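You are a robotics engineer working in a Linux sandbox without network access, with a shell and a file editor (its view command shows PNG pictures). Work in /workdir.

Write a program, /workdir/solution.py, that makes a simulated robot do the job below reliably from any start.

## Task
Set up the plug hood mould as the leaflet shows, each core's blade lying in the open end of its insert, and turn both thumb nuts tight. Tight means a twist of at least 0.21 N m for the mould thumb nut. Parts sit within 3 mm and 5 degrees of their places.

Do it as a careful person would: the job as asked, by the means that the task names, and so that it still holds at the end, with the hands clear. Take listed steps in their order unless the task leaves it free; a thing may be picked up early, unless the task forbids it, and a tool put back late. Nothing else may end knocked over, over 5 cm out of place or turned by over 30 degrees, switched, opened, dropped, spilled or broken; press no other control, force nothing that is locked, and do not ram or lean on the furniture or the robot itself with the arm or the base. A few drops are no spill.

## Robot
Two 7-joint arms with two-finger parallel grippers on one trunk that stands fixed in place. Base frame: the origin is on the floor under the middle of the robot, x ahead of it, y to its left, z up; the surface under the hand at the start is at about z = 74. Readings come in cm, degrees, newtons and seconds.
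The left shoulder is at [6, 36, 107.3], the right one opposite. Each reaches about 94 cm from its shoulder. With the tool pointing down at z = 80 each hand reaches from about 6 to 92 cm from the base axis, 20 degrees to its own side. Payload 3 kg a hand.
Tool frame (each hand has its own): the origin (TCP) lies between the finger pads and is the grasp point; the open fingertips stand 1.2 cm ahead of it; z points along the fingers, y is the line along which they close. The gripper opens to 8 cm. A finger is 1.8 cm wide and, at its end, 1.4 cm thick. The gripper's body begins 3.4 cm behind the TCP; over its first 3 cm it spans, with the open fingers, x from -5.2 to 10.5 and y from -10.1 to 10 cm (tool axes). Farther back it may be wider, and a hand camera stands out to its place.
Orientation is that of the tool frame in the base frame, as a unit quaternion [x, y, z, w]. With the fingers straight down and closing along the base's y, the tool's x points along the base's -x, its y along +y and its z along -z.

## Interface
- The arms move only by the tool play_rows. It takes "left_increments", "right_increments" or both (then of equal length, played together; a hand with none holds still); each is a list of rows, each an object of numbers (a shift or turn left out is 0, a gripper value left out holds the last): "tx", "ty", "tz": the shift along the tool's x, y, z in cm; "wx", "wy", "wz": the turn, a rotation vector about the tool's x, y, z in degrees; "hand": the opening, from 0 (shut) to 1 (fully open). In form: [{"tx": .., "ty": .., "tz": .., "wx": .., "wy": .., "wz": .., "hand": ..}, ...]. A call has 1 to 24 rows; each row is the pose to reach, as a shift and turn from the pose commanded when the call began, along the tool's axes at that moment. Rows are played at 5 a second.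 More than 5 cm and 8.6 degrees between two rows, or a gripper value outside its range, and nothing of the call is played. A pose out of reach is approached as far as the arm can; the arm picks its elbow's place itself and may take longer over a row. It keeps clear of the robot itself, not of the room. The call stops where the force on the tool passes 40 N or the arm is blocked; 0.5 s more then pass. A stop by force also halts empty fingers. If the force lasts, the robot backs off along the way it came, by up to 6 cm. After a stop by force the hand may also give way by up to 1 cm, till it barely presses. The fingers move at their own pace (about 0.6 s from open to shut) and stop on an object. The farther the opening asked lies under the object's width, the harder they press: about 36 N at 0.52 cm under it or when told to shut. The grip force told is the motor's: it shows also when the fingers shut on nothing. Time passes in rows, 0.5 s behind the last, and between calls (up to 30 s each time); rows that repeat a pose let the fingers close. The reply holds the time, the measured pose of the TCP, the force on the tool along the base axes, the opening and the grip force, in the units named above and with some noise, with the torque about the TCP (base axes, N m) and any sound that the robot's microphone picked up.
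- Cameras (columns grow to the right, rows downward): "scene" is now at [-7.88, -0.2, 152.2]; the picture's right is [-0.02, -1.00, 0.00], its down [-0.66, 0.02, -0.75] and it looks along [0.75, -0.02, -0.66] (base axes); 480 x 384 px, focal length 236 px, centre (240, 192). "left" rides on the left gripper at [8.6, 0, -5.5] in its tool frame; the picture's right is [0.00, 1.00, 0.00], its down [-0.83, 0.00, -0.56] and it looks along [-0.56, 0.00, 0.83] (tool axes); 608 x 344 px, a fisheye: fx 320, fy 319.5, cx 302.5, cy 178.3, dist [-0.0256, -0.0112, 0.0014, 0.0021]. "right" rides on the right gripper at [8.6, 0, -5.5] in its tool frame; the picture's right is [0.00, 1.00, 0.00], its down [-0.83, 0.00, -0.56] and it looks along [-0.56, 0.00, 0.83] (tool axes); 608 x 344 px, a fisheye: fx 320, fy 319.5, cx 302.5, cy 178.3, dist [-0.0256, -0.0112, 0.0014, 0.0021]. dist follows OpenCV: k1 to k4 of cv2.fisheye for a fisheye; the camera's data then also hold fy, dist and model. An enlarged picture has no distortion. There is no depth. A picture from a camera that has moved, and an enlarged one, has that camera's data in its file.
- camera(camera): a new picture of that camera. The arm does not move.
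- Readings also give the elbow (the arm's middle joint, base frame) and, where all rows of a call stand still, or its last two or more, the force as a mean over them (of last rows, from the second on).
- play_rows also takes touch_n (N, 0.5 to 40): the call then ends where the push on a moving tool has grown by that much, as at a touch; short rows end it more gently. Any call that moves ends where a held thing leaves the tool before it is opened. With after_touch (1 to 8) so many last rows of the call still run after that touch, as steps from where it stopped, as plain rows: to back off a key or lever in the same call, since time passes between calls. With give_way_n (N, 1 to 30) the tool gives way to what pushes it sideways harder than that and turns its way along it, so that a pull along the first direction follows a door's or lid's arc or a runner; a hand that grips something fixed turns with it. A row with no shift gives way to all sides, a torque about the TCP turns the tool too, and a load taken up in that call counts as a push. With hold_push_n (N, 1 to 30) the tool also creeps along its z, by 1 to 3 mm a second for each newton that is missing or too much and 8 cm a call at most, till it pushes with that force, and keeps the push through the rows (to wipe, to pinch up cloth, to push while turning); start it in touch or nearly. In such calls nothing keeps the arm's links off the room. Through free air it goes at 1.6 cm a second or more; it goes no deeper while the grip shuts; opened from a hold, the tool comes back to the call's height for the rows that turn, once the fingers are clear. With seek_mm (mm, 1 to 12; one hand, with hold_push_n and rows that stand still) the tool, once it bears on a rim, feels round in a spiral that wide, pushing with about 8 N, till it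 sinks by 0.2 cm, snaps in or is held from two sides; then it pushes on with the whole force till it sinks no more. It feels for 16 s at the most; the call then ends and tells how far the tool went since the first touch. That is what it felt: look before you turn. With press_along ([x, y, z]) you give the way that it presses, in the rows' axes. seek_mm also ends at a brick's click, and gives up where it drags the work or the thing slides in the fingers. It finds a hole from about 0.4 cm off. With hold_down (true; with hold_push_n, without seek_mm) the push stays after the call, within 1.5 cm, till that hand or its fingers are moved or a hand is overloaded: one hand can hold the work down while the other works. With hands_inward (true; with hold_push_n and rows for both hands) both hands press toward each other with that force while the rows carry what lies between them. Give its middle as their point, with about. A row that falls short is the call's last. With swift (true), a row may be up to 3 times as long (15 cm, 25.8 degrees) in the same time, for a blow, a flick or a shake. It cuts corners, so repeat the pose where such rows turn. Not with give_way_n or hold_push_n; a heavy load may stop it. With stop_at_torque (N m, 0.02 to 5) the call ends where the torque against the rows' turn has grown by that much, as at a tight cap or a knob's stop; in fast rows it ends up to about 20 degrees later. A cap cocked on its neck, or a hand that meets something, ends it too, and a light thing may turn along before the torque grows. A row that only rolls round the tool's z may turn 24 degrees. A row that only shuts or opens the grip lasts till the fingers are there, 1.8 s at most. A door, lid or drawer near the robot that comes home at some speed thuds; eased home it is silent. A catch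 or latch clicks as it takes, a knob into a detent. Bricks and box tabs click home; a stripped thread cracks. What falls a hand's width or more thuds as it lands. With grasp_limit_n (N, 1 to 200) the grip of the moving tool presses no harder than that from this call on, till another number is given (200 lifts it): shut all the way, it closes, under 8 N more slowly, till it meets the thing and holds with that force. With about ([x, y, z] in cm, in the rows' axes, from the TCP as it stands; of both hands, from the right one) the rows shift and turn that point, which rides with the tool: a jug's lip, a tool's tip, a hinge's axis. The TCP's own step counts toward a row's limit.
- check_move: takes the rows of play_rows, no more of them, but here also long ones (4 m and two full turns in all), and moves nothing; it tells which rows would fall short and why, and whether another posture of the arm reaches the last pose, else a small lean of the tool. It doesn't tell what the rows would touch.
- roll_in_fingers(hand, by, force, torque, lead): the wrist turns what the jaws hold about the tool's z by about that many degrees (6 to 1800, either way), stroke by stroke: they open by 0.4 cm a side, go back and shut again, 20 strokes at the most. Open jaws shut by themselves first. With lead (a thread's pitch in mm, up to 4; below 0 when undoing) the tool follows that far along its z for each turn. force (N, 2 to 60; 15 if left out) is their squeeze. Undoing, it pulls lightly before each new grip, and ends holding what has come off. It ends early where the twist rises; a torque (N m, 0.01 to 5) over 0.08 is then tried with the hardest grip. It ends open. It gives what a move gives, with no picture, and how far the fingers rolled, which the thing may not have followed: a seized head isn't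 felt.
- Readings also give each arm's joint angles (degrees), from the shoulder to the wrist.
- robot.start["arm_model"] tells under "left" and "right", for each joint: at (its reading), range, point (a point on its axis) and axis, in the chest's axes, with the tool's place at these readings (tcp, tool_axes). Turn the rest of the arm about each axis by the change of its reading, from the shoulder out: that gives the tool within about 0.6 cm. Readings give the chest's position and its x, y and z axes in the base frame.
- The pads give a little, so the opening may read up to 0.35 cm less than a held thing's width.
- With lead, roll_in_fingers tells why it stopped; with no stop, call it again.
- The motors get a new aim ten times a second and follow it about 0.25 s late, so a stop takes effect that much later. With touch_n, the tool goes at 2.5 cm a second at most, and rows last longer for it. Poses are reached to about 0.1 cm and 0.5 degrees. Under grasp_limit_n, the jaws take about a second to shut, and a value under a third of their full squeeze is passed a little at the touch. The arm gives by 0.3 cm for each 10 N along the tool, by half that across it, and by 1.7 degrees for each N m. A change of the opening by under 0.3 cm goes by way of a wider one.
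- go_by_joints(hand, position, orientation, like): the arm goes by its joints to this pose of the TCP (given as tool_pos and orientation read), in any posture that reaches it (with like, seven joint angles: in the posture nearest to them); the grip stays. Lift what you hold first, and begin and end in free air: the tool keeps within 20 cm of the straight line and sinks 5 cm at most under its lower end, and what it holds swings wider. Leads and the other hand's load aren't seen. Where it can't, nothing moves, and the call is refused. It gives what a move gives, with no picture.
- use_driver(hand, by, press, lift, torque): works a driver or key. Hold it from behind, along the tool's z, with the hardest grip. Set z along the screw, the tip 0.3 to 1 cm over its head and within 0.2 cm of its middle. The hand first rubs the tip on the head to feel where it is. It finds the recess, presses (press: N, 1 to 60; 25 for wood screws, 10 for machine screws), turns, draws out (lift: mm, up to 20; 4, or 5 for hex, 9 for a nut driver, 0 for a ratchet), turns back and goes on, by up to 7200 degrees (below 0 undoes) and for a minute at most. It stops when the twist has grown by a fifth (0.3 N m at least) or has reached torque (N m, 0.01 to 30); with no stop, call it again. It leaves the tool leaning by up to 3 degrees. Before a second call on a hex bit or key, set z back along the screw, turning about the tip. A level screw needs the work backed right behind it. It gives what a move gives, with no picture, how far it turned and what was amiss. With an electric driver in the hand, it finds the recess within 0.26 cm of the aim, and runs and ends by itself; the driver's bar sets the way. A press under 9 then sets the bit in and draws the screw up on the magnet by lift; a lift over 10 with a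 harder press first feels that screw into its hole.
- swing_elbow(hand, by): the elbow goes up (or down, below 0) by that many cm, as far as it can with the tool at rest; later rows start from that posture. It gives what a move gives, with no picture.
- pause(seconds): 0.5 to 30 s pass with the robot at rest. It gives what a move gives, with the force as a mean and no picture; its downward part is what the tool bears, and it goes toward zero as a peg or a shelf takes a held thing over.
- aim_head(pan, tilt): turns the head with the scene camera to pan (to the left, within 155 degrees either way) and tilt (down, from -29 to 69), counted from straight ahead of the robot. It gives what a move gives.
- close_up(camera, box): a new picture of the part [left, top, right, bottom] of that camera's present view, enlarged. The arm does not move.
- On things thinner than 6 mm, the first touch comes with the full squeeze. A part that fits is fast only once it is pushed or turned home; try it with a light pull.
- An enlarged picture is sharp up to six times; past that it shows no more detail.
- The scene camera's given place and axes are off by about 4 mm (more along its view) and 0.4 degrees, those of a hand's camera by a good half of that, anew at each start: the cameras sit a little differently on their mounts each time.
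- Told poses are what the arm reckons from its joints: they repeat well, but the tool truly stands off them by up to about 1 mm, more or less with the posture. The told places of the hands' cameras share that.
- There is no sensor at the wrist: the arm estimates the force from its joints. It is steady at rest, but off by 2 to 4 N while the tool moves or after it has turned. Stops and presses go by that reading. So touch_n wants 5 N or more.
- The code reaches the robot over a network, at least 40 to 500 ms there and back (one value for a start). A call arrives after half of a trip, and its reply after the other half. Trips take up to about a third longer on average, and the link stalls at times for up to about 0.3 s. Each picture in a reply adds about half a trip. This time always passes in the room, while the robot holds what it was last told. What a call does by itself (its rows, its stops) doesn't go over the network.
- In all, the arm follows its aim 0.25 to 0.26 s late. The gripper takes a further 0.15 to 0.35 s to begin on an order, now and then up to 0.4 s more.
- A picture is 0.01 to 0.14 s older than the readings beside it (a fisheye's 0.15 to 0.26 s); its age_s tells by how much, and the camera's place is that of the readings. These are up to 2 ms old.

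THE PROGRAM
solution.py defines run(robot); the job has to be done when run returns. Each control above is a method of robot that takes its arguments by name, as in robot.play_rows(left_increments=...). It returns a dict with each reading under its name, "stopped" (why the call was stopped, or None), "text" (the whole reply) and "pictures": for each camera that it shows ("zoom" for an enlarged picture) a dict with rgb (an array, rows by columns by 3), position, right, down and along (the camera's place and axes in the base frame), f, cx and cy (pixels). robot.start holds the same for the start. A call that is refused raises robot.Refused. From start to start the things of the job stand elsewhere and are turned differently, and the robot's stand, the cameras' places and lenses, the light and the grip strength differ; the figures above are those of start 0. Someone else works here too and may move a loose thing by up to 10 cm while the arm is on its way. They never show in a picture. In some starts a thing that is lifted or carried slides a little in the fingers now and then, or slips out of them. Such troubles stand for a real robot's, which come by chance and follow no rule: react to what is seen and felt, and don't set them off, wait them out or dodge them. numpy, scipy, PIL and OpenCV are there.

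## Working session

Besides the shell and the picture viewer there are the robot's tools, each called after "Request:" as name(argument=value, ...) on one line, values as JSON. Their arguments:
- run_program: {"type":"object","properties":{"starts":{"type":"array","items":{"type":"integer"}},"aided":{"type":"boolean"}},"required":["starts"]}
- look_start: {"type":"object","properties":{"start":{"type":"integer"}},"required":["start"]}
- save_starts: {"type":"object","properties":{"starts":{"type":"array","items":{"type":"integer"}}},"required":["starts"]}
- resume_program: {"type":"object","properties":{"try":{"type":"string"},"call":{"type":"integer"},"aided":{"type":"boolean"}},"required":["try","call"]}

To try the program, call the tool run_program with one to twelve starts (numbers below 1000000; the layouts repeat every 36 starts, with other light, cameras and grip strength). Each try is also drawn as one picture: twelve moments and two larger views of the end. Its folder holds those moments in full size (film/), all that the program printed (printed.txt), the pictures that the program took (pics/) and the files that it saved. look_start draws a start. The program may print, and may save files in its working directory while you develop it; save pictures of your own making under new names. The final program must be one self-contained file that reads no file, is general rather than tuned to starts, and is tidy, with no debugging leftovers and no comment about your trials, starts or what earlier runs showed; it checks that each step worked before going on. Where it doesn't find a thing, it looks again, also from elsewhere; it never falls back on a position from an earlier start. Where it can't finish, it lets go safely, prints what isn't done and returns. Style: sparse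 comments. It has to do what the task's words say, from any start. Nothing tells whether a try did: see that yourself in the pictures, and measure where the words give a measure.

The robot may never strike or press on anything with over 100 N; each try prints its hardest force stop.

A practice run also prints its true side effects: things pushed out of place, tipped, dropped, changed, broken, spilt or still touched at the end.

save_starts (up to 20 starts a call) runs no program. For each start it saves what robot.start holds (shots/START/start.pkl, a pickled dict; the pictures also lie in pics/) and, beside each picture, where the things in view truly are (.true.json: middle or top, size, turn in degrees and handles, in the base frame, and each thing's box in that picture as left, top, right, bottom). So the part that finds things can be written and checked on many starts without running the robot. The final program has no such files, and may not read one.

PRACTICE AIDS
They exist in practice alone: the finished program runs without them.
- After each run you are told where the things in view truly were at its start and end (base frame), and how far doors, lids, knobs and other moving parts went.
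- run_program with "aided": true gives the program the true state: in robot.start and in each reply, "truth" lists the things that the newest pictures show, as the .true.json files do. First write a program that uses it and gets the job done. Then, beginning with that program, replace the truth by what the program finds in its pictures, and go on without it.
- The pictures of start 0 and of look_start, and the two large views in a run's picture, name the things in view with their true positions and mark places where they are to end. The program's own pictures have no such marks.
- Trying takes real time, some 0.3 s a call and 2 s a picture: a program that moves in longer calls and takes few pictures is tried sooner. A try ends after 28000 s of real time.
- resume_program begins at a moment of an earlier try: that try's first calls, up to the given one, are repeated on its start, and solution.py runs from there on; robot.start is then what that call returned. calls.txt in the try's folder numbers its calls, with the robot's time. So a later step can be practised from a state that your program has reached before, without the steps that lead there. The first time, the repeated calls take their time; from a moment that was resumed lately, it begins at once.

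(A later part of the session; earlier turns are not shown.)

```bash
cd /workdir && cat src/a_head.py src/b_shape.py src/c_vision.py
```

```text
"""Sets up the plug hood mould. Lengths are in cm, poses are 4x4 matrices in the base frame."""
import itertools
from collections import Counter, namedtuple

import cv2
import numpy as np
from scipy.optimize import least_squares
from scipy.spatial import ConvexHull
from scipy.spatial.transform import Rotation

UP = np.array([0.0, 0.0, 1.0])
BENCH_HEIGHT = 74.0


class Setback(Exception):
    """A step did not work out."""


# ---------------------------------------------------------------- poses

def shift(x=0.0, y=0.0, z=0.0):
    pose = np.eye(4)
    pose[:3, 3] = x, y, z
    return pose


def turn(axis, degrees):
    c, s = np.cos(np.radians(degrees)), np.sin(np.radians(degrees))
    i, j = {"x": (1, 2), "y": (2, 0), "z": (0, 1)}[axis]
    pose = np.eye(4)
    pose[i, i], pose[i, j], pose[j, i], pose[j, j] = c, -s, s, c
    return pose


def twist(step):
    pose = shift(*step[:3])
    pose[:3, :3] = cv2.Rodrigues(np.array(step[3:], float))[0]
    return pose


def untwist(pose):
    return np.r_[pose[:3, 3], Rotation.from_matrix(pose[:3, :3]).as_rotvec()]


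def inverse(pose):
    out = np.eye(4)
    out[:3, :3] = pose[:3, :3].T
    out[:3, 3] = -pose[:3, 3] @ pose[:3, :3]
    return out


def carry(pose, points):
    return np.asarray(points, float) @ pose[:3, :3].T + pose[:3, 3]


def heading(pose):
    return np.degrees(np.arctan2(pose[1, 0], pose[0, 0]))


def wrap(degrees):
    return (degrees + 180) % 360 - 180


def unit(vectors):
    return vectors / (np.linalg.norm(vectors, axis=-1, keepdims=True) + 1e-12)


def angle_between(a, b):
    return np.degrees(np.arccos(np.clip(unit(a) @ unit(b), -1, 1)))


def separation(a, b):
    """The distance and the angle between two poses."""
    step = untwist(inverse(a) @ b)
    return np.linalg.norm(step[:3]), np.degrees(np.linalg.norm(step[3:]))


def swing(a, b):
    """The least rotation vector that turns direction a into b."""
    return unit(np.cross(a, b)) * np.radians(angle_between(a, b))


def about(point, motion):
    return shift(*point) @ motion @ shift(*-np.asarray(point))


def grid(*axes):
    return np.stack(np.meshgrid(*axes, indexing="ij"), -1).reshape(-1, len(axes)).astype(float)


# ---------------------------------------------------------------- shapes

class Shape:
    """Convex solids, and the edges of them that a camera may see."""

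    def __init__(self, spacing=0.16):
        self.spacing = spacing
        self.solids, self.cones, self.sights = [], [], {}
        self.corners = self.points = self.tangents = self.skin = np.zeros((0, 3))
        self.fine = np.zeros(0, bool)

    def _add(self, points, tangents, fine):
        self.points = np.vstack([self.points, points])
        self.tangents = np.vstack([self.tangents, tangents])
        self.fine = np.r_[self.fine, np.full(len(points), fine)]

    def _along(self, a, b):
        a, b = np.asarray(a, float), np.asarray(b, float)
        n = max(1, int(round(np.linalg.norm(b - a) / self.spacing)) - 1)
        return a + np.outer(np.arange(1, n + 1) / (n + 1), b - a), np.tile(unit(b - a), (n, 1))

    def line(self, *corners, fine=False):
        for a, b in zip(corners, corners[1:]):
            self._add(*self._along(a, b), fine)
        return self

    def frame(self, x0, x1, y0, y1, z, fine=False):
        return self.line((x0, y0, z), (x1, y0, z), (x1, y1, z), (x0, y1, z), (x0, y0, z), fine=fine)

    def ring(self, radius, z, at=(0, 0)):
        a = np.linspace(0, 2 * np.pi, max(12, int(2 * np.pi * radius / self.spacing)), endpoint=False)
        self._add(np.c_[at[0] + radius * np.cos(a), at[1] + radius * np.sin(a), z + 0 * a],
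                  np.c_[-np.sin(a), np.cos(a), 0 * a], False)
        return self

    def solid(self, corners):
        corners = np.array(list(corners), float)
        planes = np.unique(ConvexHull(corners).equations.round(6), axis=0)
        self.solids.append((planes[:, :3], -planes[:, 3], corners.min(0), corners.max(0)))
        self.corners = np.vstack([self.corners, corners])
        self.middle = (self.corners.min(0) + self.corners.max(0)) / 2
        self.radius = np.linalg.norm(self.corners - self.middle, axis=1).max()
        return self

    def box(self, x0, x1, y0, y1, z0, z1, edges=True, bevel=0.0):
        self.solid(itertools.product((x0, x1), (y0, y1), (z0, z1)))
        if edges:
            x0, y0, z0, x1, y1, z1 = x0 + bevel, y0 + bevel, z0 + bevel, x1 - bevel, y1 - bevel, z1 - bevel
            self.frame(x0, x1, y0, y1, z0).frame(x0, x1, y0, y1, z1)
            for x, y in itertools.product((x0, x1), (y0, y1)):
                self.line((x, y, z0), (x, y, z1))
        return self

    def cone(self, r0, r1, z0, z1, at=(0, 0), rims=(True, True)):
        a = np.linspace(0, 2 * np.pi, 20, endpoint=False)
        ends = (r0, z0), (r1, z1)
        self.solid(np.vstack([np.c_[at[0] + r * np.cos(a), at[1] + r * np.sin(a), z + 0 * a] for r, z in ends]))
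        self.cones.append((r0, r1, z0, z1, at))
        for shown, (r, z) in zip(rims, ends):
            if shown:
                self.ring(r, z, at)
        return self

    def coloured(self, x0, x1, y0, y1, z0, z1):
        """Marks the region whose colour tells the kind."""
        self.skin = grid(np.linspace(x0, x1, 3), np.linspace(y0, y1, 3), np.linspace(z0, z1, 3))
        return self

    def hides(self, points, eye, grow=-0.04):
        hidden = np.zeros(len(points), bool)
        for normals, offsets, _, _ in self.solids:
            rate = (eye - points) @ normals.T + 1e-12
            t = (offsets + grow - points @ normals.T) / rate
            hidden |= np.where(rate < 0, t, 0).max(1) < np.minimum(np.where(rate > 0, t, 1).min(1), 1)
        return hidden

    def gap(self, points, limit):
        """The least distance from the points, up to limit; below 0 inside."""
        for normals, offsets, low, high in self.solids:
            near = points[((points > low - limit) & (points < high + limit)).all(1)]
            if len(near):
                outside = np.linalg.norm(np.maximum(np.maximum(low - near, near - high), 0), axis=1)
                faces = (near @ normals.T - offsets).max(1)
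                limit = min(limit, np.where(outside > 0, np.maximum(outside, faces), faces).min())
        return limit

    def outline(self, eye):
        """Edge points in sight from eye (shape frame), their tangents, and which of them are fine detail."""
        points, tangents = [self.points], [self.tangents]
        for r0, r1, z0, z1, at in self.cones:
            dx, dy = eye[0] - at[0], eye[1] - at[1]
            ratio = (r0 + (r1 - r0) * (eye[2] - z0) / (z1 - z0)) / (np.hypot(dx, dy) + 1e-9)
            for side in (1, -1) if abs(ratio) < 1 else ():
                a = np.arctan2(dy, dx) + side * np.arccos(ratio)
                p, t = self._along(*[(at[0] + r * np.cos(a), at[1] + r * np.sin(a), z) for r, z in ((r0, z0), (r1, z1))])
                points.append(p)
                tangents.append(t)
        points, tangents = np.vstack(points), np.vstack(tangents)
        fine = np.r_[self.fine, np.zeros(len(points) - len(self.fine), bool)]
        keep = ~self.hides(points, eye) & (np.abs((unit(eye - points) * tangents).sum(1)) < 0.96)
        return points[keep], tangents[keep], fine[keep]

    def sketch(self, eye):
        """A thinned outline for searching, kept for like directions of view."""
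        way = eye - self.middle
        key = (*np.round(6 * unit(way)).astype(int), np.linalg.norm(way) > 45)
        if key not in self.sights:
            points, tangents, fine = self.outline(eye)
            some = np.flatnonzero(~fine)
            some = some[np.linspace(0, len(some) - 1, min(len(some), int(36 + 8 * self.radius))).astype(int)]
            self.sights[key] = points[some], tangents[some]
        return self.sights[key]


ROW_X, SOCKET_X, SLAB_TOP, FLOOR, SPACER_TOP, STUD_TOP = 1.3, -2.6, 2.37, 1.4, 3.77, 7.2
POCKET_Y, PIN_Y, STUD_Y, PLATE_TOP = (1.8, 5.4), 8.2, 10.8, 5.0


def insert_shape(cavity, notch, floor):
    s = Shape().box(-2, 2, -1.2, 1.2, 0, floor, False).frame(-1.97, 1.97, -1.17, 1.17, 0.03)
    s.box(1, 2, -1.2, 1.2, 0, 1.83, False).box(-2, -1.6, -1.2, 1.2, 0, 1.73, False)
    for k in (-1, 1):
        s.box(-2, 2, k * cavity, k * 1.2, 0, 2, False).box(1, 2, k * 0.17, k * 1.2, 0, 2, False)
        s.line((-1.97, k * notch, 1.97), (-1.97, k * 1.17, 1.97), (1.97, k * 1.17, 1.97), (1.97, k * notch, 1.97))
        s.line((1.97, k * notch, 2), (1.97, k * 0.17, 2), (1, k * 0.17, 2), (1, k * cavity, 2), (-1.6, k * cavity, 2),
               (-1.6, k * notch, 2), (-2, k * notch, 2), fine=True)
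        for x in (-1.97, 1.97):
            s.line((x, k * 1.17, 0), (x, k * 1.17, 2))
    s.frame(-1.6, 1, -cavity, cavity, floor, True).frame(-2, -1.6, -notch, notch, 1.73, True)
    return s.coloured(-1.5, 1.5, -0.8, 0.8, 1.5, 1.9)


def core_shape(blade):
    s = Shape().box(-0.8, 0.8, -0.8, 0.8, 0, 3.2, bevel=0.025).box(0.8, 4.4, -blade, blade, 1.75, 2.23, bevel=0.015)
    return s.coloured(-0.45, 0.45, -0.45, 0.45, 0.8, 2.8)


def plate_shape():
    s = Shape(0.3).box(-2.2, 2.2, -12.5, 12.5, 0.4, 1.6, bevel=0.025).ring(0.74, 1.58)
    s.box(-2, 2, -6.6, 6.6, 0, 0.4, False)
    for k in (-1, 1):
        s.ring(0.67, 1.58, (0, k * PIN_Y)).ring(0.51, 1.58, (0, k * STUD_Y))
    return s.coloured(-1.5, 1.5, -10, 6, 1.5, 1.6)


def bolster_shape():
    s = Shape(0.3).box(-4.5, 4.5, -12.5, 12.5, 0, 2.4, bevel=0.025)
    for k in (-1, 1):
        for y in POCKET_Y:
            s.frame(ROW_X - 2.06, ROW_X + 2.06, k * y - 1.26, k * y + 1.26, SLAB_TOP)
            s.frame(SOCKET_X - 0.86, SOCKET_X + 0.86, k * y - 0.86, k * y + 0.86, SLAB_TOP)
        stud = ROW_X, k * STUD_Y
        s.ring(0.64, SLAB_TOP, (ROW_X, k * PIN_Y)).cone(1.1, 1.1, 2.4, SPACER_TOP, stud)
        s.cone(0.4, 0.4, SPACER_TOP, STUD_TOP - 0.05, stud, (False, False)).ring(0.31, STUD_TOP, stud)
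    return s.coloured(-4.1, -3.8, -11, 11, 2.3, 2.4)


def rack_shape():
    s = Shape(0.5).box(-13, 13, -5.1, 5.1, 0, 3).cone(1.35, 1.35, 3, 24, (10, 0), (False, False))
    for y in (-2.8, 2.8):
        s.cone(1.05, 1.05, 3, 5.6, (-10, y)).cone(0.95, 0.95, 3, 7, (-4, y)).cone(0.6, 0.6, 3, 20, (2.5, y))
    return s


SHAPES = {
    "brass insert": insert_shape(0.8, 0.63, 1.4),
    "copper insert": insert_shape(0.53, 0.4, 1.6),
    "wide core": core_shape(0.58),
    "slim core": core_shape(0.33),
    "guide pin": Shape().cone(0.6, 0.6, 0, 3.55, rims=(True, False)).cone(0.6, 0.39, 3.55, 4.2, rims=(False, True))
    .coloured(-0.2, 0.2, -0.2, 0.2, 1.5, 3.8),
    "top plate": plate_shape(),
    "sprue bush": Shape().cone(0.68, 0.68, 0, 1.1, rims=(True, False)).cone(1.39, 1.39, 1.1, 2.45)
    .ring(0.66, 2.5).ring(0.29, 2.5).coloured(-0.8, 0.8, -0.8, 0.8, 1.4, 2),
    "thumb nut": Shape().cone(0.79, 0.79, 0, 0.53, rims=(True, False)).cone(1.5, 1.5, 0.53, 1.57)
    .ring(0.46, 1.6).ring(0.46, 0).coloured(-0.85, 0.85, -0.85, 0.85, 1.2, 1.5),
    "bolster": bolster_shape(),
    "pin block": Shape(0.3).box(-5, 5, -3, 3, 0, 1.8).ring(0.7, 1.8, (2.8, 0)).ring(0.7, 1.8, (-2.8, 0)),
    "bush block": Shape(0.3).box(-2.5, 2.5, -2.5, 2.5, 0, 1.6).ring(0.75, 1.6),
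    "rack": rack_shape(),
    "leaflet": Shape(0.6).solid((x, y, z) for x, z in ((0, 0), (14.9, 25.8), (15.5, 0)) for y in (-21, 21))
    .line((7, -21, 12.15), (0, -21, 0), (0, 21, 0), (7, 21, 12.15)),
}
PARTS = {"brass insert": 2, "copper insert": 2, "wide core": 2, "slim core": 2, "guide pin": 2, "top plate": 1,
         "sprue bush": 1, "thumb nut": 2}
ROUND = ("guide pin", "sprue bush", "thumb nut")

# The ways in which each part can rest on a flat surface; upright comes first.
INSERT_RESTS = [("x", 0), ("x", 90), ("x", -90), ("x", 180), ("y", 90), ("y", -90)]
CORE_RESTS = [("x", 0), ("y", 26), ("x", 90), ("x", -90), ("y", -90), ("y", 180), ("y", 165)]
RESTS = {"brass insert": INSERT_RESTS, "copper insert": INSERT_RESTS, "wide core": CORE_RESTS, "slim core": CORE_RESTS,
         "guide pin": [("y", 0), ("y", 90)], "sprue bush": [("y", 0), ("y", 90), ("y", 57), ("y", 180)],
         "thumb nut": [("y", 0), ("y", 180), ("y", 90)]}


class Thing:
    def __init__(self, kind, pose, score=0.0):
        self.kind, self.pose, self.shape = kind, pose, SHAPES[kind]
        self.score, self.evidence = score, 0.0

    @property
    def middle(self):
        return carry(self.pose, self.shape.middle)

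    @property
    def tilt(self):
        return angle_between(self.pose[:3, 2], UP)

    def gap(self, points, limit):
        near = points[np.linalg.norm(points - self.middle, axis=1) < self.shape.radius + max(limit, 0)]
        return self.shape.gap(carry(inverse(self.pose), near), limit) if len(near) else limit

    def hides(self, points, eye, grow=0.05):
        back = inverse(self.pose)
        return self.shape.hides(carry(back, points), carry(back, eye), grow)


def resting(kind, attitude):
    """The pose with that attitude in which the thing's middle is over the origin and it rests on z = 0."""
    shape, pose = SHAPES[kind], attitude.copy()
    pose[:3, 3] = 0
    x, y, _ = carry(pose, shape.middle)
    return shift(-x, -y, -carry(pose, shape.corners)[:, 2].min()) @ pose


# ---------------------------------------------------------------- seeing

def told_pose(picture):
    u, _, vt = np.linalg.svd(np.stack([picture["right"], picture["down"], picture["along"]], 1))
    pose = shift(*picture["position"])
    pose[:3, :3] = u @ vt
    return pose


class View:
    """An undistorted picture. mend turns the camera's told pose into its true one."""

    def __init__(self, picture, mend=np.eye(4)):
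        self.rgb = np.asarray(picture["rgb"], np.float32)
        self.tone = cv2.GaussianBlur(np.sqrt(self.rgb + 6), (0, 0), 0.8)
        self.size = np.array(self.rgb.shape[1::-1])
        self.focal, self.centre = picture["f"], np.array([picture["cx"], picture["cy"]]) - 0.5
        self.told = told_pose(picture)
        self.pose = self.told @ mend
        self.reliefs = {}

    @property
    def eye(self):
        return self.pose[:3, 3]

    def pixels(self, local):
        return self.centre + self.focal * local[..., :2] / np.maximum(local[..., 2:], 0.5)

    def project(self, points):
        return self.pixels(carry(inverse(self.pose), points))

    def contains(self, pixels, border=3):
        return ((pixels > border) & (pixels < self.size - 1 - border)).all(-1)

    def scale(self, point):
        return self.focal / max((point - self.eye) @ self.pose[:3, 2], 3)

    def relief(self, shrink):
        """For each of eight directions, how plain an edge of that direction is near each pixel."""
        if shrink not in self.reliefs:
            tone = self.tone[:self.size[1] // shrink * shrink, :self.size[0] // shrink * shrink]
            tone = cv2.resize(tone, None, fx=1 / shrink, fy=1 / shrink, interpolation=cv2.INTER_AREA)
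            gx, gy = cv2.Sobel(tone, -1, 1, 0) / 8, cv2.Sobel(tone, -1, 0, 1) / 8
            xx, xy, yy = (gx * gx).sum(2), (gx * gy).sum(2), (gy * gy).sum(2)
            strength, direction = (xx + yy) / (xx + yy + 0.07), np.arctan2(2 * xy, xx - yy)
            maps = []
            for k in range(8):
                fitting = (255 * strength * np.maximum(np.cos(direction - k * np.pi / 4), 0) ** 2).astype(np.uint8)
                near = cv2.dilate(fitting, np.ones((3, 3), np.uint8))
                maps.append(np.maximum(near, cv2.dilate(near, np.ones((3, 3), np.uint8)) // 2))
                maps[-1][[0, -1]] = maps[-1][:, [0, -1]] = 50
            self.reliefs[shrink] = np.stack(maps)
        return self.reliefs[shrink]

    def slopes(self, pixels, normals, reach):
        """The edge strength along each normal, at half-pixel steps within reach."""
        steps = np.arange(-np.ceil(reach) - 1, np.ceil(reach) + 1.01, 0.5)
        profile = 0
        for side in (-1.5, 0, 1.5):
            at = (pixels + side * normals[:, ::-1] * (1, -1))[:, None] + steps[:, None] * normals[:, None]
            profile = profile + sample(self.tone, at) / 3
        return steps[1:-1], np.linalg.norm(profile[:, 2:] - profile[:, :-2], axis=2)

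    def edges(self, pixels, normals, reach):
        """The offset and strength of the likeliest edge along each normal."""
        steps, slope = self.slopes(pixels, normals, reach)
        inner = slope[:, 1:-1]
        peaks = np.where((inner >= slope[:, 2:]) & (inner > slope[:, :-2]), inner / (1 + inner / 2), 0)
        rows, best = np.arange(len(slope)), (peaks * np.exp(-(steps[1:-1] / reach) ** 2)).argmax(1)
        a, b, c = (slope[rows, best + k] for k in range(3))
        between = np.clip(0.25 * (a - c) / np.minimum(a - 2 * b + c, -1e-6), -0.5, 0.5)
        return steps[best + 1] + between, np.where(peaks[rows, best] > 0, b, 0)


def sample(image, at):
    return cv2.remap(image, at.astype(np.float32), None, cv2.INTER_LINEAR, borderMode=cv2.BORDER_REPLICATE)


def stitch(pictures):
    """One picture from overlapping enlargements by a camera at rest, their exposures evened out."""
    focal, (height, width) = pictures[0]["f"], pictures[0]["rgb"].shape[:2]
    starts = np.array([(-p["cx"] / p["f"], -p["cy"] / p["f"]) for p in pictures]) * focal
    corner = starts.min(0)
    size = (starts.max(0) - corner + (width, height)).astype(int)
    total, weight = np.zeros((size[1], size[0], 3), np.float32), np.zeros((size[1], size[0]), np.float32)
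    fade = np.outer(*[np.minimum(np.minimum(np.arange(n), np.arange(n)[::-1]) + 0.1, 16) for n in (height, width)])
    for picture, start in zip(pictures, starts):
        warp = np.c_[np.eye(2) * focal / picture["f"], start - corner]
        tile = cv2.warpAffine(np.asarray(picture["rgb"], np.float32), warp, tuple(size), flags=cv2.INTER_CUBIC,
                              borderMode=cv2.BORDER_REPLICATE)
        share = cv2.warpAffine(fade.astype(np.float32), warp, tuple(size))
        both = (share > 1) & (weight > 1)
        if both.any():
            tile *= (total[both] / weight[both, None]).mean(0) / tile[both].mean(0)
        total += tile * share[..., None]
        weight += share
    return dict(pictures[0], rgb=np.maximum(total / (weight[..., None] + 1e-6), 0), cx=-corner[0], cy=-corner[1])


def traced(view, shape, seen, blockers=()):
    """The visible edges of a shape whose pose in the camera frame is seen: points, pixels, normals, lengths, fine."""
    points, tangents, fine = shape.outline(inverse(seen)[:3, 3])
    pixels = view.pixels(carry(seen, points))
    keep = view.contains(pixels) & (carry(seen, points)[:, 2] > 2)
    placed = carry(view.pose @ seen, points)
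    for thing in blockers:
        keep[keep] = ~thing.hides(placed[keep], view.eye)
    points, tangents, pixels = points[keep], tangents[keep], pixels[keep]
    along = (view.pixels(carry(seen, points + 0.01 * tangents)) - pixels) / 0.01
    lengths = shape.spacing * np.linalg.norm(along, axis=1) * carry(seen, points)[:, 2] / view.focal
    return points, pixels, unit(along)[:, ::-1] * (1, -1), lengths, fine[keep]


def adjust(model, spread, reaches, start=None):
    """Fits edges. model(x) lists (view, shape, pose in the camera frame, blockers); spread is how far x may stray."""
    spread = np.asarray(spread, float)
    x = np.zeros(len(spread)) if start is None else np.array(start, float)
    for reach in reaches:
        matches = []
        for view, shape, seen, blockers in model(x):
            points, pixels, normals, _, _ = traced(view, shape, seen, blockers)
            if len(points) < 5:
                matches.append(None)
                continue
            scale = view.focal / carry(seen, points)[:, 2].mean()
            span = max(reach * scale, 1.5)
            offset, strength = view.edges(pixels, normals, span)
            trust = np.clip((strength - 0.1) / 0.3, 0, 1) / (1 + (offset / (0.4 * span)) ** 2)
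            weight = np.sqrt(trust * min(1, 3 * shape.radius / len(points))) / np.hypot(0.3, 0.015 * scale)
            matches.append((points, pixels + offset[:, None] * normals, normals * weight[:, None]))

        def misfit(y):
            return np.concatenate([((view.pixels(carry(seen, m[0])) - m[1]) * m[2]).sum(1)
                                   for (view, _, seen, _), m in zip(model(y), matches) if m] + [y / spread])

        now = misfit(x)
        slopes = np.stack([(misfit(x + 1e-4 * e) - now) / 1e-4 for e in np.eye(len(x))], 1)
        x = x - np.linalg.lstsq(slopes, now, rcond=None)[0]
    return x


def support(view, thing, blockers=()):
    """The share of the thing's outline that the picture shows, and the length of edges that the thing explains."""
    _, pixels, normals, lengths, fine = traced(view, thing.shape, inverse(view.pose) @ thing.pose, blockers)
    if len(pixels) < 12:
        return np.zeros(2)
    slack = max(0.9, 0.06 * view.scale(thing.middle))
    offset, strength = view.edges(pixels, normals, 1.5 * slack)
    at, along = pixels + offset[:, None] * normals, normals[:, ::-1] * (1, -1)
    across = np.linalg.norm(sample(view.tone, (at + along)[None]) - sample(view.tone, (at - along)[None]), axis=2)[0] / 2
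    shown = strength ** 2 / (strength ** 2 + 0.04 + 8 * across ** 2) * np.exp(-0.5 * (offset / slack) ** 2)
    weight = np.where(fine, 0.3, 1.0) * lengths
    return np.array([shown @ weight / (weight.sum() + 0.4), (shown - 0.22) @ lengths])


def colour(view, thing):
    """The thing's hue, its saturation, and its brightness against the surroundings."""
    rgb = np.median(sample(view.rgb, view.project(carry(thing.pose, thing.shape.skin))[None])[0], axis=0)
    a = np.linspace(0, 2 * np.pi, 24, endpoint=False)
    around = sample(view.rgb, view.project(thing.middle + 3.5 * np.c_[np.cos(a), np.sin(a), 0 * a])[None])[0]
    hue, saturation, value = cv2.cvtColor(rgb[None, None].astype(np.float32), cv2.COLOR_RGB2HSV)[0, 0]
    return hue, saturation, value / (np.median(around.max(1)) + 1)


def ramp(value, bad, good):
    return float(np.clip((value - bad) / (good - bad), 0, 1))


def colour_match(view, thing):
    if thing.kind not in PARTS:
        return 1.0
    hue, saturation, brightness = colour(view, thing)
    if thing.kind in ("brass insert", "thumb nut"):
        fit = ramp(hue, 24, 31) * ramp(hue, 80, 65) * max(ramp(saturation, 0.52, 0.64), ramp(hue, 42, 48))
    elif thing.kind == "copper insert":
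        fit = ramp(hue, 33, 27) * ramp(saturation, 0.35, 0.55)
    elif thing.kind in ("slim core", "sprue bush"):
        fit = ramp(brightness, 0.85, 0.5)
    else:
        fit = ramp(brightness, 0.25, 0.5) * ramp(saturation, 0.7, 0.56)
    return 0.4 + 0.6 * fit


def sweep(view, kind, poses, moves, step, count=1):
    """Tries every pose with every shift, step apart. Gives the few best as things."""
    shape = SHAPES[kind]
    middle = carry(poses[len(poses) // 2], shape.middle) - UP * max(shape.middle[2] - 2.2, 0)
    shrink = max(1, int(round(view.scale(middle) * step / 2.6)))
    maps = view.relief(shrink)
    _, height, width = maps.shape
    moves = moves[view.contains(view.project(middle + moves))]
    if not len(moves):
        return []
    slides = np.round((view.project(middle + moves) - view.project(middle)) / shrink).astype(np.int32)
    best, which = np.zeros(len(slides)), np.zeros(len(slides), int)
    for i, pose in enumerate(poses):
        seen = inverse(view.pose) @ pose
        points, tangents = shape.sketch(inverse(seen)[:3, 3])
        pixels = view.pixels(carry(seen, points))
        along = view.pixels(carry(seen, points + 0.01 * tangents)) - pixels
        layer = np.round(np.arctan2(-along[:, 0], along[:, 1]) * 8 / np.pi).astype(np.int32) % 8
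        u, v = np.round((pixels + 0.5) / shrink - 0.5).astype(np.int32).T
        index = np.clip(v[:, None] + slides[:, 1], 0, height - 1) * width + np.clip(u[:, None] + slides[:, 0], 0, width - 1)
        score = maps.take(index + (layer * height * width)[:, None]).sum(0, dtype=np.int32) / (255 * len(u))
        which[score > best] = i
        best = np.maximum(best, score)
    found = []
    while len(found) < count and best.max() > 0:
        i = best.argmax()
        found.append(Thing(kind, shift(*moves[i]) @ poses[which[i]], best[i]))
        best[np.linalg.norm(moves - moves[i], axis=1) < 0.8] = 0
    return found


def sweep_around(view, kind, attitudes, centre, span, step=0.25, count=1):
    ticks = np.arange(-round(span / step), round(span / step) + 1) * step
    return sweep(view, kind, [shift(*centre) @ attitude for attitude in attitudes], grid(ticks, ticks, [0]), step, count)


def attitudes_of(kind, rest=("x", 0)):
    base = turn(*rest)
    if kind in ROUND and abs(base[2, 2]) > 0.99:
        yaws = [0]
    elif kind in ("top plate", "bolster"):
        yaws = np.arange(-90, 90, 2)
    elif kind in RESTS:
        yaws = np.arange(0, 360, 7.5)
    else:
        yaws = np.arange(-6, 7, 2)
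    return [resting(kind, turn("z", yaw) @ base) for yaw in yaws]


def settle(views, thing, blockers=(), reaches=(0.35, 0.2, 0.12, 0.08), rise=0.02, lean=0.002):
    """Refines the pose of a thing at rest and scores it."""
    middle = thing.middle

    def moved(x):
        return about(middle, twist(x)) @ thing.pose

    blockers = [b for b in blockers if any(in_line(view.eye, thing, b) for view in views)]
    x = adjust(lambda x: [(view, thing.shape, inverse(view.pose) @ moved(x), blockers) for view in views],
               [0.5, 0.5, rise, lean, lean, 0.15], reaches)
    result = Thing(thing.kind, moved(x))
    result.score, result.evidence = np.mean([support(v, result, blockers) * colour_match(v, result) for v in views], 0)
    return result


def in_line(eye, thing, other):
    """Whether other may hide some of thing."""
    way = thing.middle - eye
    t = np.clip((other.middle - eye) @ way / (way @ way), 0, 1)
    return np.linalg.norm(eye + t * way - other.middle) < thing.shape.radius + other.shape.radius
```

```bash
cd /workdir && cat src/d_find.py src/e_arm.py src/f_plan.py
```

```text
# ---------------------------------------------------------------- searching

COARSE = (0.5, 0.35, 0.25, 0.15, 0.1)


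def best_of(things, count):
    return sorted(things, key=lambda thing: -thing.score)[:count]


def scan(view, kind, attitudes, centre, half, step=0.25):
    """Likely places within a rectangle on a level surface."""
    cell = min(24 * step, max(half))
    cells = grid(*[(np.arange(np.ceil(h / cell)) - (np.ceil(h / cell) - 1) / 2) * 2 * cell for h in half], [0])
    return [thing for at in cells for thing in sweep_around(view, kind, attitudes, centre + at, cell, step, 3)]


def find_fixture(view, kind, yaws, centre, half, least=0.33, **freedom):
    attitudes = [turn("z", yaw) for yaw in yaws]
    rough = best_of(scan(view, kind, attitudes, centre, half, 0.5), 3)
    nearer = [thing for r in rough for thing in sweep_around(view, kind, attitudes, r.pose[:3, 3], 2.5, count=2)]
    found = best_of([settle([view], thing, reaches=COARSE, **freedom) for thing in best_of(nearer, 4)], 1)
    return found[0] if found and found[0].score > least else None


def find_leaflets(view, bolster):
    """The leaflets are the white sheets that lean back behind the work."""
    white = cv2.morphologyEx(view.rgb.min(2), cv2.MORPH_CLOSE, np.ones((5, 5)))
    white /= np.percentile(white, 97)
    slope, across, up = turn("y", 30), np.linspace(-20, 20, 14), np.linspace(0.5, 12, 7)
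    inside = carry(slope, np.vstack([grid([0], across, [0.35]), grid([0], [-20.65, 20.65], up)]))
    outside = np.vstack([grid([-0.5], across, [0]), carry(slope, grid([0], [-21.35, 21.35], up))])
    places = grid(np.arange(12, 42, 0.4), np.arange(-75, 40, 0.4), [0])
    inner, outer = (sample(white, view.project(carry(bolster.pose, places[:, None] + p))) for p in (inside, outside))
    contrast, found = np.clip((inner - outer) / 0.15, -1, 1).mean(1) * np.median(inner, axis=1), []
    while contrast.max() > 0.36 and len(found) < 2:
        place = places[contrast.argmax()]
        found.append(settle([view], Thing("leaflet", bolster.pose @ shift(*place)), reaches=(1.2, 0.8) + COARSE))
        contrast[np.abs(places[:, 1] - place[1]) < 42] = 0
    return found


def overlap(a, b):
    if np.linalg.norm(a.middle - b.middle) > a.shape.radius + b.shape.radius:
        return False
    return any(one.gap(carry(other.pose, np.vstack([other.shape.points, other.shape.skin])), 0) < -0.25
               for one, other in ((a, b), (b, a)))


def reversals(things):
    """An insert's outline is the same both ways round."""
    return [Thing(t.kind, about(t.middle, turn("z", 180)) @ t.pose) for t in things if "insert" in t.kind and t.score > 0.25]


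def candidates(view, kind, rests, centre, half, known, count=8):
    """Fitted guesses for a part on a level surface, clear of the known things."""
    found = []
    for rest in rests:
        rough = best_of(scan(view, kind, attitudes_of(kind, rest), centre, half), 60)
        for thing in rough:
            thing.score *= colour_match(view, thing)
        free = (thing for thing in best_of(rough, 60) if not any(overlap(thing, other) for other in known))
        found += [settle([view], thing, known) for thing in itertools.islice(free, count)]
    return found + [settle([view], thing, known) for thing in reversals(found)]


def choose(found, wanted, eye, least=0.3):
    """The most plausible of the guesses: none in another's place, and no more of a kind than are wanted."""
    def clash(a, b):
        alike = abs(a.shape.radius - b.shape.radius) < 3
        return overlap(a, b) or alike and np.linalg.norm(np.cross(a.middle - b.middle, unit(a.middle - eye))) < 0.9

    chosen = []
    for thing in sorted(found, key=lambda t: -t.evidence * t.score * (1 if t.tilt < 10 else 0.75)):
        if (thing.score > least and sum(other.kind == thing.kind for other in chosen) < wanted[thing.kind]
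                and not any(clash(thing, other) for other in chosen)):
            chosen.append(thing)
    return chosen


def calibrate(views, sightings, bolster, mount_spread, bolster_spread):
    """The error of a camera's mount and the bolster's pose, from views and where each of them put the bolster."""
    spread, corners = np.r_[mount_spread, bolster_spread], bolster.shape.corners[:8]

    def model(x):
        return [(view, bolster.shape, inverse(view.told @ twist(x[:6])) @ bolster.pose @ twist(x[6:]), ()) for view in views]

    def misfit(x):
        return np.concatenate([(view.pixels(carry(seen, corners)) - view.project(carry(sighting.pose, corners))).ravel()
                               for (view, _, seen, _), sighting in zip(model(x), sightings)] + [3 * x / spread])

    x = adjust(model, spread, (0.25, 0.15, 0.1, 0.07), least_squares(misfit, np.zeros(12), x_scale=spread).x)
    return twist(x[:6]), Thing("bolster", bolster.pose @ twist(x[6:]))


# ---------------------------------------------------------------- arms

def hull_points(boxes, spacing):
    clouds = []
    for box in np.reshape(boxes, (-1, 3, 2)):
        points = grid(*[np.linspace(a, b, int(np.ceil((b - a) / spacing)) + 1) for a, b in box])
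        clouds.append(points[(np.isclose(points, box[:, 0]) | np.isclose(points, box[:, 1])).any(1)])
    return np.vstack(clouds)


DOWN = turn("y", 180)
FINGER = hull_points([-0.9, 0.9, 0, 1, -3.4, 1.2], 0.35)
FINGER[:, 1] *= np.interp(FINGER[:, 2], [-2.3, -0.55, 1.2], [2.6, 1.5, 1.42])
HAND = hull_points([[-2, 2, -10.1, 10.1, -15, -3.4], [-5.2, -2, -1.6, 1.6, -8, -4.2], [7.7, 11, -1.5, 1.5, -8.5, -4.7],
                    [2, 8, -1.2, 1.2, -10, -7.2], [-4, 4, -4, 4, -16, -10.3]], 0.9)
LINK_RADIUS = 6.2
SHAPES["palm"] = Shape().box(-2.1, 2.1, -10.1, 10.1, -10, -3.3, edges=False)
SHAPES["finger"] = Shape().solid(FINGER[FINGER[:, 2] > -0.6]).solid(FINGER[FINGER[:, 2] < -0.4])


def fingers(opening):
    one = FINGER + (0, opening / 2, 0)
    return np.vstack([one, one * (1, -1, 1)])


def between(start, end, stride, degrees=8.0, roll=None):
    """Evenly spaced poses up to end. roll says roughly how far the tool turns about its z on the way."""
    step = inverse(start) @ end
    lean = swing(UP, step[:3, 2])
    spin = heading(twist(np.r_[0, 0, 0, -lean]) @ step)
    if roll is not None:
        spin = roll + wrap(spin - roll)
    angle = abs(spin) + np.degrees(np.linalg.norm(lean))
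    count = int(np.ceil(max(np.linalg.norm(step[:3, 3]) / stride, angle / degrees, 1e-6)))
    return [start @ twist(np.r_[step[:3, 3], lean] * t) @ turn("z", spin * t) for t in np.arange(1, count + 1) / count]


class Arm:
    def __init__(self, robot, side):
        self.robot, self.side, self.sign = robot, side, 1 if side == "left" else -1
        self.reading, self.mend, self.calibrated = robot.start, np.eye(4), False
        self.mount = inverse(self.pose) @ told_pose(robot.start["pictures"][side])
        self.lens = robot.start["pictures"][side]
        model, chest = robot.start["arm_model"][side], shift(*robot.start["chest position"])
        chest[:3, :3] = np.transpose(robot.start["chest axes"])
        self.pivots, self.axes = carry(chest, model["point"]), unit(np.array(model["axis"]) @ chest[:3, :3].T)
        self.zero, self.tool = np.radians(model["at"]), self.pose
        self.low, self.high = np.radians(np.transpose(model["range"]) + [[5], [-5]])
        self.low[3] = np.radians(41)  # the arm is straight before the elbow reaches its stop
        self.home = shift(36, 48 * self.sign, 106) @ DOWN

    @property
    def pose(self):
        pose = shift(*self.reading[self.side + "_tool_pos"])
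        pose[:3, :3] = Rotation.from_quat(self.reading[self.side + "_orientation"]).as_matrix()
        return pose

    @property
    def opening(self):
        return self.reading[self.side + "_gripper_width"]

    @property
    def joints(self):
        return np.radians(self.reading[self.side + "_joint angles"])

    def chain(self, joints):
        frames = [np.eye(4)]
        for pivot, axis, angle in zip(self.pivots, self.axes, joints - self.zero):
            motion = twist([0, 0, 0, *axis * angle])
            motion[:3, 3] = pivot - motion[:3, :3] @ pivot
            frames.append(frames[-1] @ motion)
        turns, places = np.array(frames[:7])[:, :3, :3], np.array(frames[:7])[:, :3, 3]
        return frames[7] @ self.tool, (turns @ self.pivots[..., None])[..., 0] + places, (turns @ self.axes[..., None])[..., 0]

    def posture(self, pose, joints=None):
        """Joint angles with the elbow up that reach the pose, or None."""
        way = pose[:3, 3] - 20.7 * pose[:3, 2] - self.pivots[0]
        if np.linalg.norm(way) > 80:
            return None
        following = joints is not None
        if not following:
            bearing = np.degrees(np.arctan2(way[1], way[0]))
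            yaw = heading(twist(np.r_[0, 0, 0, swing(pose[:3, 2], -UP)]) @ pose @ DOWN)
            out = np.hypot(*way[:2]) - 55
            joints = np.radians([-self.sign * bearing, 20 + 1.4 * out, 0, 125 - 2 * out, 0, 35,
                                 wrap(self.sign * (yaw - bearing) + 45) - 45])
        ease = np.array([1, 1, 0.25, 1, 0.6, 1, 1])
        for _ in range(16):
            tool, pivots, axes = self.chain(joints)
            error = np.r_[(pose[:3, 3] - tool[:3, 3]) / 30, cv2.Rodrigues(pose[:3, :3] @ tool[:3, :3].T)[0].ravel()]
            if np.linalg.norm(error) < 0.004:
                return joints if abs(joints[2]) < 1.3 else None
            rates = np.c_[np.cross(axes, tool[:3, 3] - pivots) / 30, axes].T * ease
            step = ease * (rates.T @ np.linalg.solve(rates @ rates.T + 2e-4 * np.eye(6), error))
            joints = np.clip(joints + step / max(1, 2.5 * np.abs(step).max()), self.low, self.high)
            if following:
                ease[(joints == self.low) | (joints == self.high)] = 0.03
        return None

    def strain(self, joints):
        margin = np.degrees(np.minimum(joints - self.low, self.high - joints))
        return np.maximum(1 - margin / 25, 0).sum() * 0.5 + 0.3 * (joints[2] ** 2 + 0.3 * joints[4] ** 2)

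    def links(self, joints):
        """Centres of balls that cover the wrist and the forearm."""
        tool, pivots, axes = self.chain(joints)
        wrist, elbow, bulge = pivots[4], pivots[3], -7.5 * self.sign * axes[5]
        return np.vstack([np.linspace(wrist, carry(tool, (0, 0, -19.5)), 3), carry(tool, (0, 0, -23.5)),
                          np.linspace(wrist, elbow, 10), np.linspace(wrist + bulge, (wrist + elbow + bulge) / 2, 5)])

    def play(self, poses, opening=None, **options):
        """Follows the poses. Returns why it stopped short, or None."""
        for first in range(0, len(poses), 20):
            steps = [untwist(inverse(self.pose) @ pose) for pose in poses[first:first + 20]]
            rows = [dict(zip(("tx", "ty", "tz", "wx", "wy", "wz"), np.r_[s[:3], np.degrees(s[3:])].tolist())) for s in steps]
            if self.send(rows, opening, **options):
                return self.reading["stopped"]
        return None

    def send(self, rows, opening=None, **options):
        if opening is not None:
            rows = [dict(row, hand=float(min(opening / 8, 1))) for row in rows]
        self.reading = self.robot.play_rows(**{self.side + "_increments": rows}, **options)
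        return self.reading["stopped"]

    def glide(self, goal, stride=1.5):
        stopped = self.play(between(self.pose, goal, stride) + [goal])
        if stopped:
            raise Setback(stopped)

    def feel(self, goal, stride, force=7):
        """Moves toward the goal until it meets something."""
        return self.play(between(self.pose, goal, stride), touch_n=force)

    def set_opening(self, opening):
        self.send([{}], opening)

    def look(self, point, span):
        """An enlarged view of what lies within span of the point."""
        local = carry(inverse(self.pose @ self.mount), point)
        size = np.array(self.lens["rgb"].shape[1::-1])
        centre = unit(local[:2]) * self.lens["f"] * np.radians(angle_between(local, UP)) + (self.lens["cx"], self.lens["cy"])
        wide = np.clip(self.lens["f"] * span / max(local[2], 1), 60, 280)
        centre = np.clip(centre, (wide, 30), size - (wide, 30))
        half = np.minimum(wide, np.minimum(centre, size - centre))
        reply = self.robot.close_up(camera=self.side, box=np.r_[centre - half, centre + half].tolist())
        return View(reply["pictures"]["zoom"], self.mend)


# ---------------------------------------------------------------- planning

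Seat = namedtuple("Seat", "kind pose depth")  # the pose on the bolster, and from how far above it the part is guided
Hold = namedtuple("Hold", "pose width cost slant")  # the tool in the part's frame, and its slant while it closes
Move = namedtuple("Move", "cost arm thing hold pick opening target release staging")

SEATS = [Seat(kind, shift(x, side * y, z), depth) for kind, x, y, z, depth in [
    ("brass insert", ROW_X, POCKET_Y[1], FLOOR, 1.0),
    ("copper insert", ROW_X, POCKET_Y[0], FLOOR, 1.0),
    ("wide core", SOCKET_X, POCKET_Y[1], FLOOR, 1.0),
    ("slim core", SOCKET_X, POCKET_Y[0], FLOOR, 1.0),
    ("guide pin", ROW_X, PIN_Y, FLOOR, 1.0),
    ("top plate", ROW_X, 0, PLATE_TOP - 1.6, 3.4),
    ("sprue bush", ROW_X, 0, PLATE_TOP - 1.1, 1.1),
    ("thumb nut", ROW_X, STUD_Y, PLATE_TOP, STUD_TOP - PLATE_TOP)] for side in (-1, 1)[:PARTS[kind]]]

# For each kind: the axis on which the jaws close, the width there, where the pads' middle lies, and a cost.
INSERT_GRIPS = [("x", 4, (0, 0, 2.05), 0.1), ("x", 4, (0, 0, 2.3), 1), ("x", 4, (0, 0, 1.45), 0),
                ("y", 2.4, (0, 0, 2.05), 0.5), ("y", 2.4, (0, 0, 1.45), 0), ("y", 2.4, (0, 0, 0.55), 0.3),
                *[("x", 4, (0, y, z), 0.3) for y in (-0.3, 0.3) for z in (0.55, 1.45)]]
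CORE_GRIPS = [("y", 1.6, (0, 0, 2.5), 0), ("y", 1.6, (0, 0, 2.95), 0.4), ("y", 1.6, (0.65, 0, 1.7), 0.6),
              ("x", 1.6, (0, 0, 3.3), 0.8), *[("x", 5.2, (1.8, y, 2), 0.5 + abs(y)) for y in (-0.6, 0, 0.6)]]
GRIPS = {"brass insert": INSERT_GRIPS, "copper insert": INSERT_GRIPS, "wide core": CORE_GRIPS, "slim core": CORE_GRIPS,
         "guide pin": [("y", 1.2, (0, 0, 2.6), 0), ("y", 1.2, (0, 0, 3.1), 0), ("y", 1.2, (0, 0, 3.45), 0.4)],
         "top plate": [("x", 4.4, (0, 0, 1.55), 0)],
         "sprue bush": [("y", 2.8, (0, 0, 2.2), 0), ("y", 2.8, (0, 0, 2.55), 0.6), ("y", 2.8, (0, 0, 1.8), 0.1),
                        *[("y", 2.8, (x, 0, z), 0.4) for x in (-0.3, 0.3) for z in (1.0, 1.8)]],
         "thumb nut": [("y", 3, (0, 0, 1.7), 0), ("y", 3, (0, 0, 1.45), 0.1), ("y", 3, (0, 0, 0.15), 0.6)]}
PAD, HOVER = 0.33, 6.0
TIGHT, ROOMY = np.array([0.06, 0.45, 0.3]), np.array([0.6, 2.0, 3.0])  # room for the fingers, the hand and the arm


def holds_of(kind):
    holds = []
    slants = (0,) if kind in ROUND else (0, -15, 15, -25, 25)
    for (axis, width, point, cost), slant in itertools.product(GRIPS[kind], slants):
        for flip, pitch in itertools.product((0,) if kind in ROUND else (0, 180), range(0, 360, 10)):
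            pose = shift(*point) @ turn("z", flip + 90 * (axis == "x")) @ turn("y", pitch) @ shift(z=-PAD)
            lean, price = about(UP * PAD, turn("x", slant)), cost + (2 + abs(slant) / 15 if slant else 0)
            # A narrow part squares itself to slanted pads; a wide one stays as it lies.
            holds.append(Hold(pose, width, price, lean) if width < 2 else Hold(pose @ lean, width, price, np.eye(4)))
    return holds


def lean_of(tool):
    return np.degrees(np.arccos(np.clip(-tool[2, 2], -1, 1)))


def alike(kind, pose):
    """The poses in which the part looks the same and has a level y axis if it is round."""
    if kind not in ROUND:
        return [pose, pose @ turn("z", 180)] if kind == "top plate" else [pose]
    if abs(pose[2, 2]) > 0.98:
        return [pose @ turn("z", spin - heading(pose)) for spin in range(0, 360, 15)]
    return [pose @ turn("z", np.degrees(np.arctan2(pose[2, 1], pose[2, 0])) + spin) for spin in (0, 180)]


class Bench:
    """What is known to stand where, and the ways of the hands among it."""

    def __init__(self, arms):
        self.arms, self.active = arms, None
        self.level, self.bolster = BENCH_HEIGHT, None
        self.fixtures, self.loose, self.done = [], [], []
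        self.holds = {kind: holds_of(kind) for kind in PARTS}

    @property
    def seated(self):
        return [Thing(seat.kind, self.bolster.pose @ seat.pose) for seat in self.done]

    @property
    def standing(self):
        return [self.bolster] + self.fixtures + self.seated

    def gap(self, points, things, limit):
        for thing in things:
            limit = thing.gap(points, limit)
        return limit

    def room(self, tool, near, links, things, limits=ROOMY):
        hand = carry(tool, HAND)
        return np.array([self.gap(carry(tool, near), things, limits[0]),
                         self.gap(hand, things, min(limits[1], hand[:, 2].min() - self.level)),
                         self.gap(links, things, min(limits[2] + LINK_RADIUS, links[:, 2].min() - self.level)) - LINK_RADIUS])

    def effort(self, arm, tool, part, openings, others):
        """How awkward it is to have the fingers round the part there, and the best of the openings."""
        joints, best = arm.posture(tool), (np.inf, None)
        if joints is None:
            return best
        for rank, opening in enumerate(openings):
            tips = carry(tool, fingers(opening))
            if tips[:, 2].min() < self.level + 0.12 or part.gap(np.vstack([tips, carry(tool, HAND)]), 0.2) < 0.12:
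                continue
            room = self.room(tool, fingers(opening), arm.links(joints), others)
            if (room > TIGHT).all():
                best = min(best, (arm.strain(joints) + 1.5 * ((1 - room / ROOMY) ** 2).sum() + 0.15 * rank, opening))
            if room[0] >= ROOMY[0] or (room[1:] <= TIGHT[1:]).any():
                break
        return best

    def transfer(self, thing, targets, holds, staging, ceiling=np.inf):
        """The easiest move with one grip to any of the targets, if it costs less than ceiling."""
        others, options, best = self.standing + [t for t in self.loose if t is not thing], [], None
        starts = alike(thing.kind, thing.pose)
        for hold in holds:
            picks = [tool for tool in (pose @ hold.pose @ hold.slant for pose in starts)
                     if lean_of(tool) < 72 and abs(tool[2, 1]) < 0.45]
            ends = [pose for pose in targets if lean_of(pose @ hold.pose) < 72] if picks else []
            for arm in self.arms if ends else ():
                leans = np.array([min(map(lean_of, picks)), min(lean_of(pose @ hold.pose) for pose in ends)])
                cost = hold.cost + (leans / 60 + (leans / 50) ** 2).sum() + 0.3 * (arm is not self.active) + 2.5 * staging
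                options.append((cost, arm, hold, picks, ends))
        for cost, arm, hold, picks, ends in sorted(options, key=lambda option: option[0]):
            if cost >= ceiling:
                break
            ways = []
            for tool in picks:
                effort, opening = self.effort(arm, tool, thing, hold.width + np.array([2.2, 1.4, 0.8]), others)
                ways.append((cost + effort + separation(arm.pose, tool)[1] / 400, tool, opening))
            cost, pick, opening = min(ways, key=lambda way: way[0])
            for target in sorted(ends, key=lambda pose: separation(pick, pose @ hold.pose)[1]) if cost < ceiling else ():
                effort, release = self.effort(arm, target @ hold.pose, Thing(thing.kind, target),
                                              hold.width + np.array([1.2, 0.7, 0.4]), others)
                effort += separation(pick, target @ hold.pose)[1] / 600
                if cost + effort < ceiling:
                    ceiling = cost + effort
                    best = Move(ceiling, arm, thing, hold, pick, opening, target, release, staging)
        return best

    def free_poses(self, thing, rests):
        """Poses at a free spot in front of the bolster, or beside it."""
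        others = self.standing + [t for t in self.loose if t is not thing]
        long = thing.kind == "top plate"
        outline = grid([0], np.linspace(-12, 12, 13) if long else [0], [1])
        spots = carry(self.bolster.pose, grid(np.arange(-22, 5, 2), np.arange(-24, 25, 2), [0]))
        wish = 0.8 * carry(self.bolster.pose, (-18, 0, 0)) + 0.2 * thing.middle
        spot = max(spots, key=lambda at: 8 * self.gap(at + outline, others, 7) - np.linalg.norm(at - wish))
        yaws = (0, 180) if long else range(0, 360, 15) if thing.kind in ROUND or len(rests) > 1 else range(-105, 106, 15)
        return [shift(spot[0], spot[1], self.level) @ resting(thing.kind, turn("z", yaw) @ turn(*rest))
                for rest in rests for yaw in yaws]

    def plan(self, thing, seat):
        """A move to the seat or, where no grip suits both ends, to a free spot from which it goes better."""
        holds = self.holds[thing.kind]
        most = {"thumb nut": 1, "top plate": 11}.get(thing.kind, 62)
        square = [hold for hold in holds if lean_of(hold.pose) < most and abs(hold.pose[2, 1]) < 0.01 and hold.cost < 2]
        direct = self.transfer(thing, alike(thing.kind, self.bolster.pose @ seat.pose), square, False)
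        if direct and direct.cost < 3:
            return direct
        move = self.transfer(thing, self.free_poses(thing, [("x", 0)]), holds, True, direct.cost if direct else np.inf)
        if not move and not direct and thing.tilt > 100:
            sides = [("y", 90), ("y", -90)] if thing.kind in ROUND else [("x", 90), ("x", -90), ("y", -90)]
            move = self.transfer(thing, self.free_poses(thing, sides), holds, True)
        return move or direct

    def route(self, arm, goal, near):
        """Poses that take the tool to the goal, as low as clears everything. near: the fingers and their load."""
        start, end = arm.pose, arm.posture(goal)
        if end is None:
            raise Setback("a pose is out of reach")
        roll = -arm.sign * np.degrees(end[6] - arm.joints[6] + (end[4] * np.cos(end[5]) - arm.joints[4] * np.cos(arm.joints[5])))
        front = carry(self.bolster.pose, (-6, 8 * arm.sign, 12))
        best = np.inf, None
        for via in (None, start[:3, 3], goal[:3, 3], (start[:3, 3] + goal[:3, 3]) / 2, front):
            corners = [start, start.copy(), goal.copy(), goal]
            if via is not None:
                corners[1][:3, 3] = corners[2][:3, 3] = via
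            poses = [start] + [pose for a, b, hint in zip(corners, corners[1:], (None, roll, None))
                               if not np.allclose(a, b) for pose in between(a, b, 2.5, 7, hint)]
            best = min(best, self.lifted(arm, poses, near), key=lambda option: option[0])
            if best[0] < 12:
                break
        if best[1] is None:
            raise Setback("there is no clear way for the arm")
        return best[1]

    def lifted(self, arm, poses, near):
        """Raises the poses over what is in the way. Gives a cost and the raised path."""
        things, wish = self.standing + self.loose, np.array([1.5, 2.0, 2.0])
        joints, lifts, squeeze = arm.joints, [], 0
        for i, pose in enumerate(poses):
            joints = arm.posture(pose, joints)
            if joints is None:
                return np.inf, None
            links, tried = arm.links(joints), []
            least = max(self.level + 3 - carry(pose, near)[:, 2].min(), 0)
            for lift in least + np.array([0, 1, 2, 3, 4, 5.5, 7, 9, 12, 15, 18, 22]):
                room = self.room(shift(z=lift) @ pose, near, links + UP * lift, things, wish)
                if room.min() > (0.3 if 0 < i < len(poses) - 1 else 0):
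                    tried.append((lift + 16 * (1 - room / wish).max() ** 2, lift))
                if tried and min(tried)[0] < lift + 1:
                    break
            if not tried:
                return np.inf, None
            lifts.append(min(tried)[1])
            squeeze = max(squeeze, min(tried)[0] - lifts[-1])
        apart = np.abs(np.subtract.outer(np.arange(len(poses)), np.arange(len(poses))))
        lifts = np.maximum((np.array(lifts) - 0.7 * np.maximum(apart - 1, 0)).max(1), 0)
        path = [poses[0]] + [shift(z=lift) @ pose for lift, pose in zip(lifts, poses)] + [poses[-1]]
        return (lifts.max() + 2 * squeeze + len(poses) / 15,
                [pose for a, b in zip(path, path[1:]) for pose in between(a, b, 2.8)])
```

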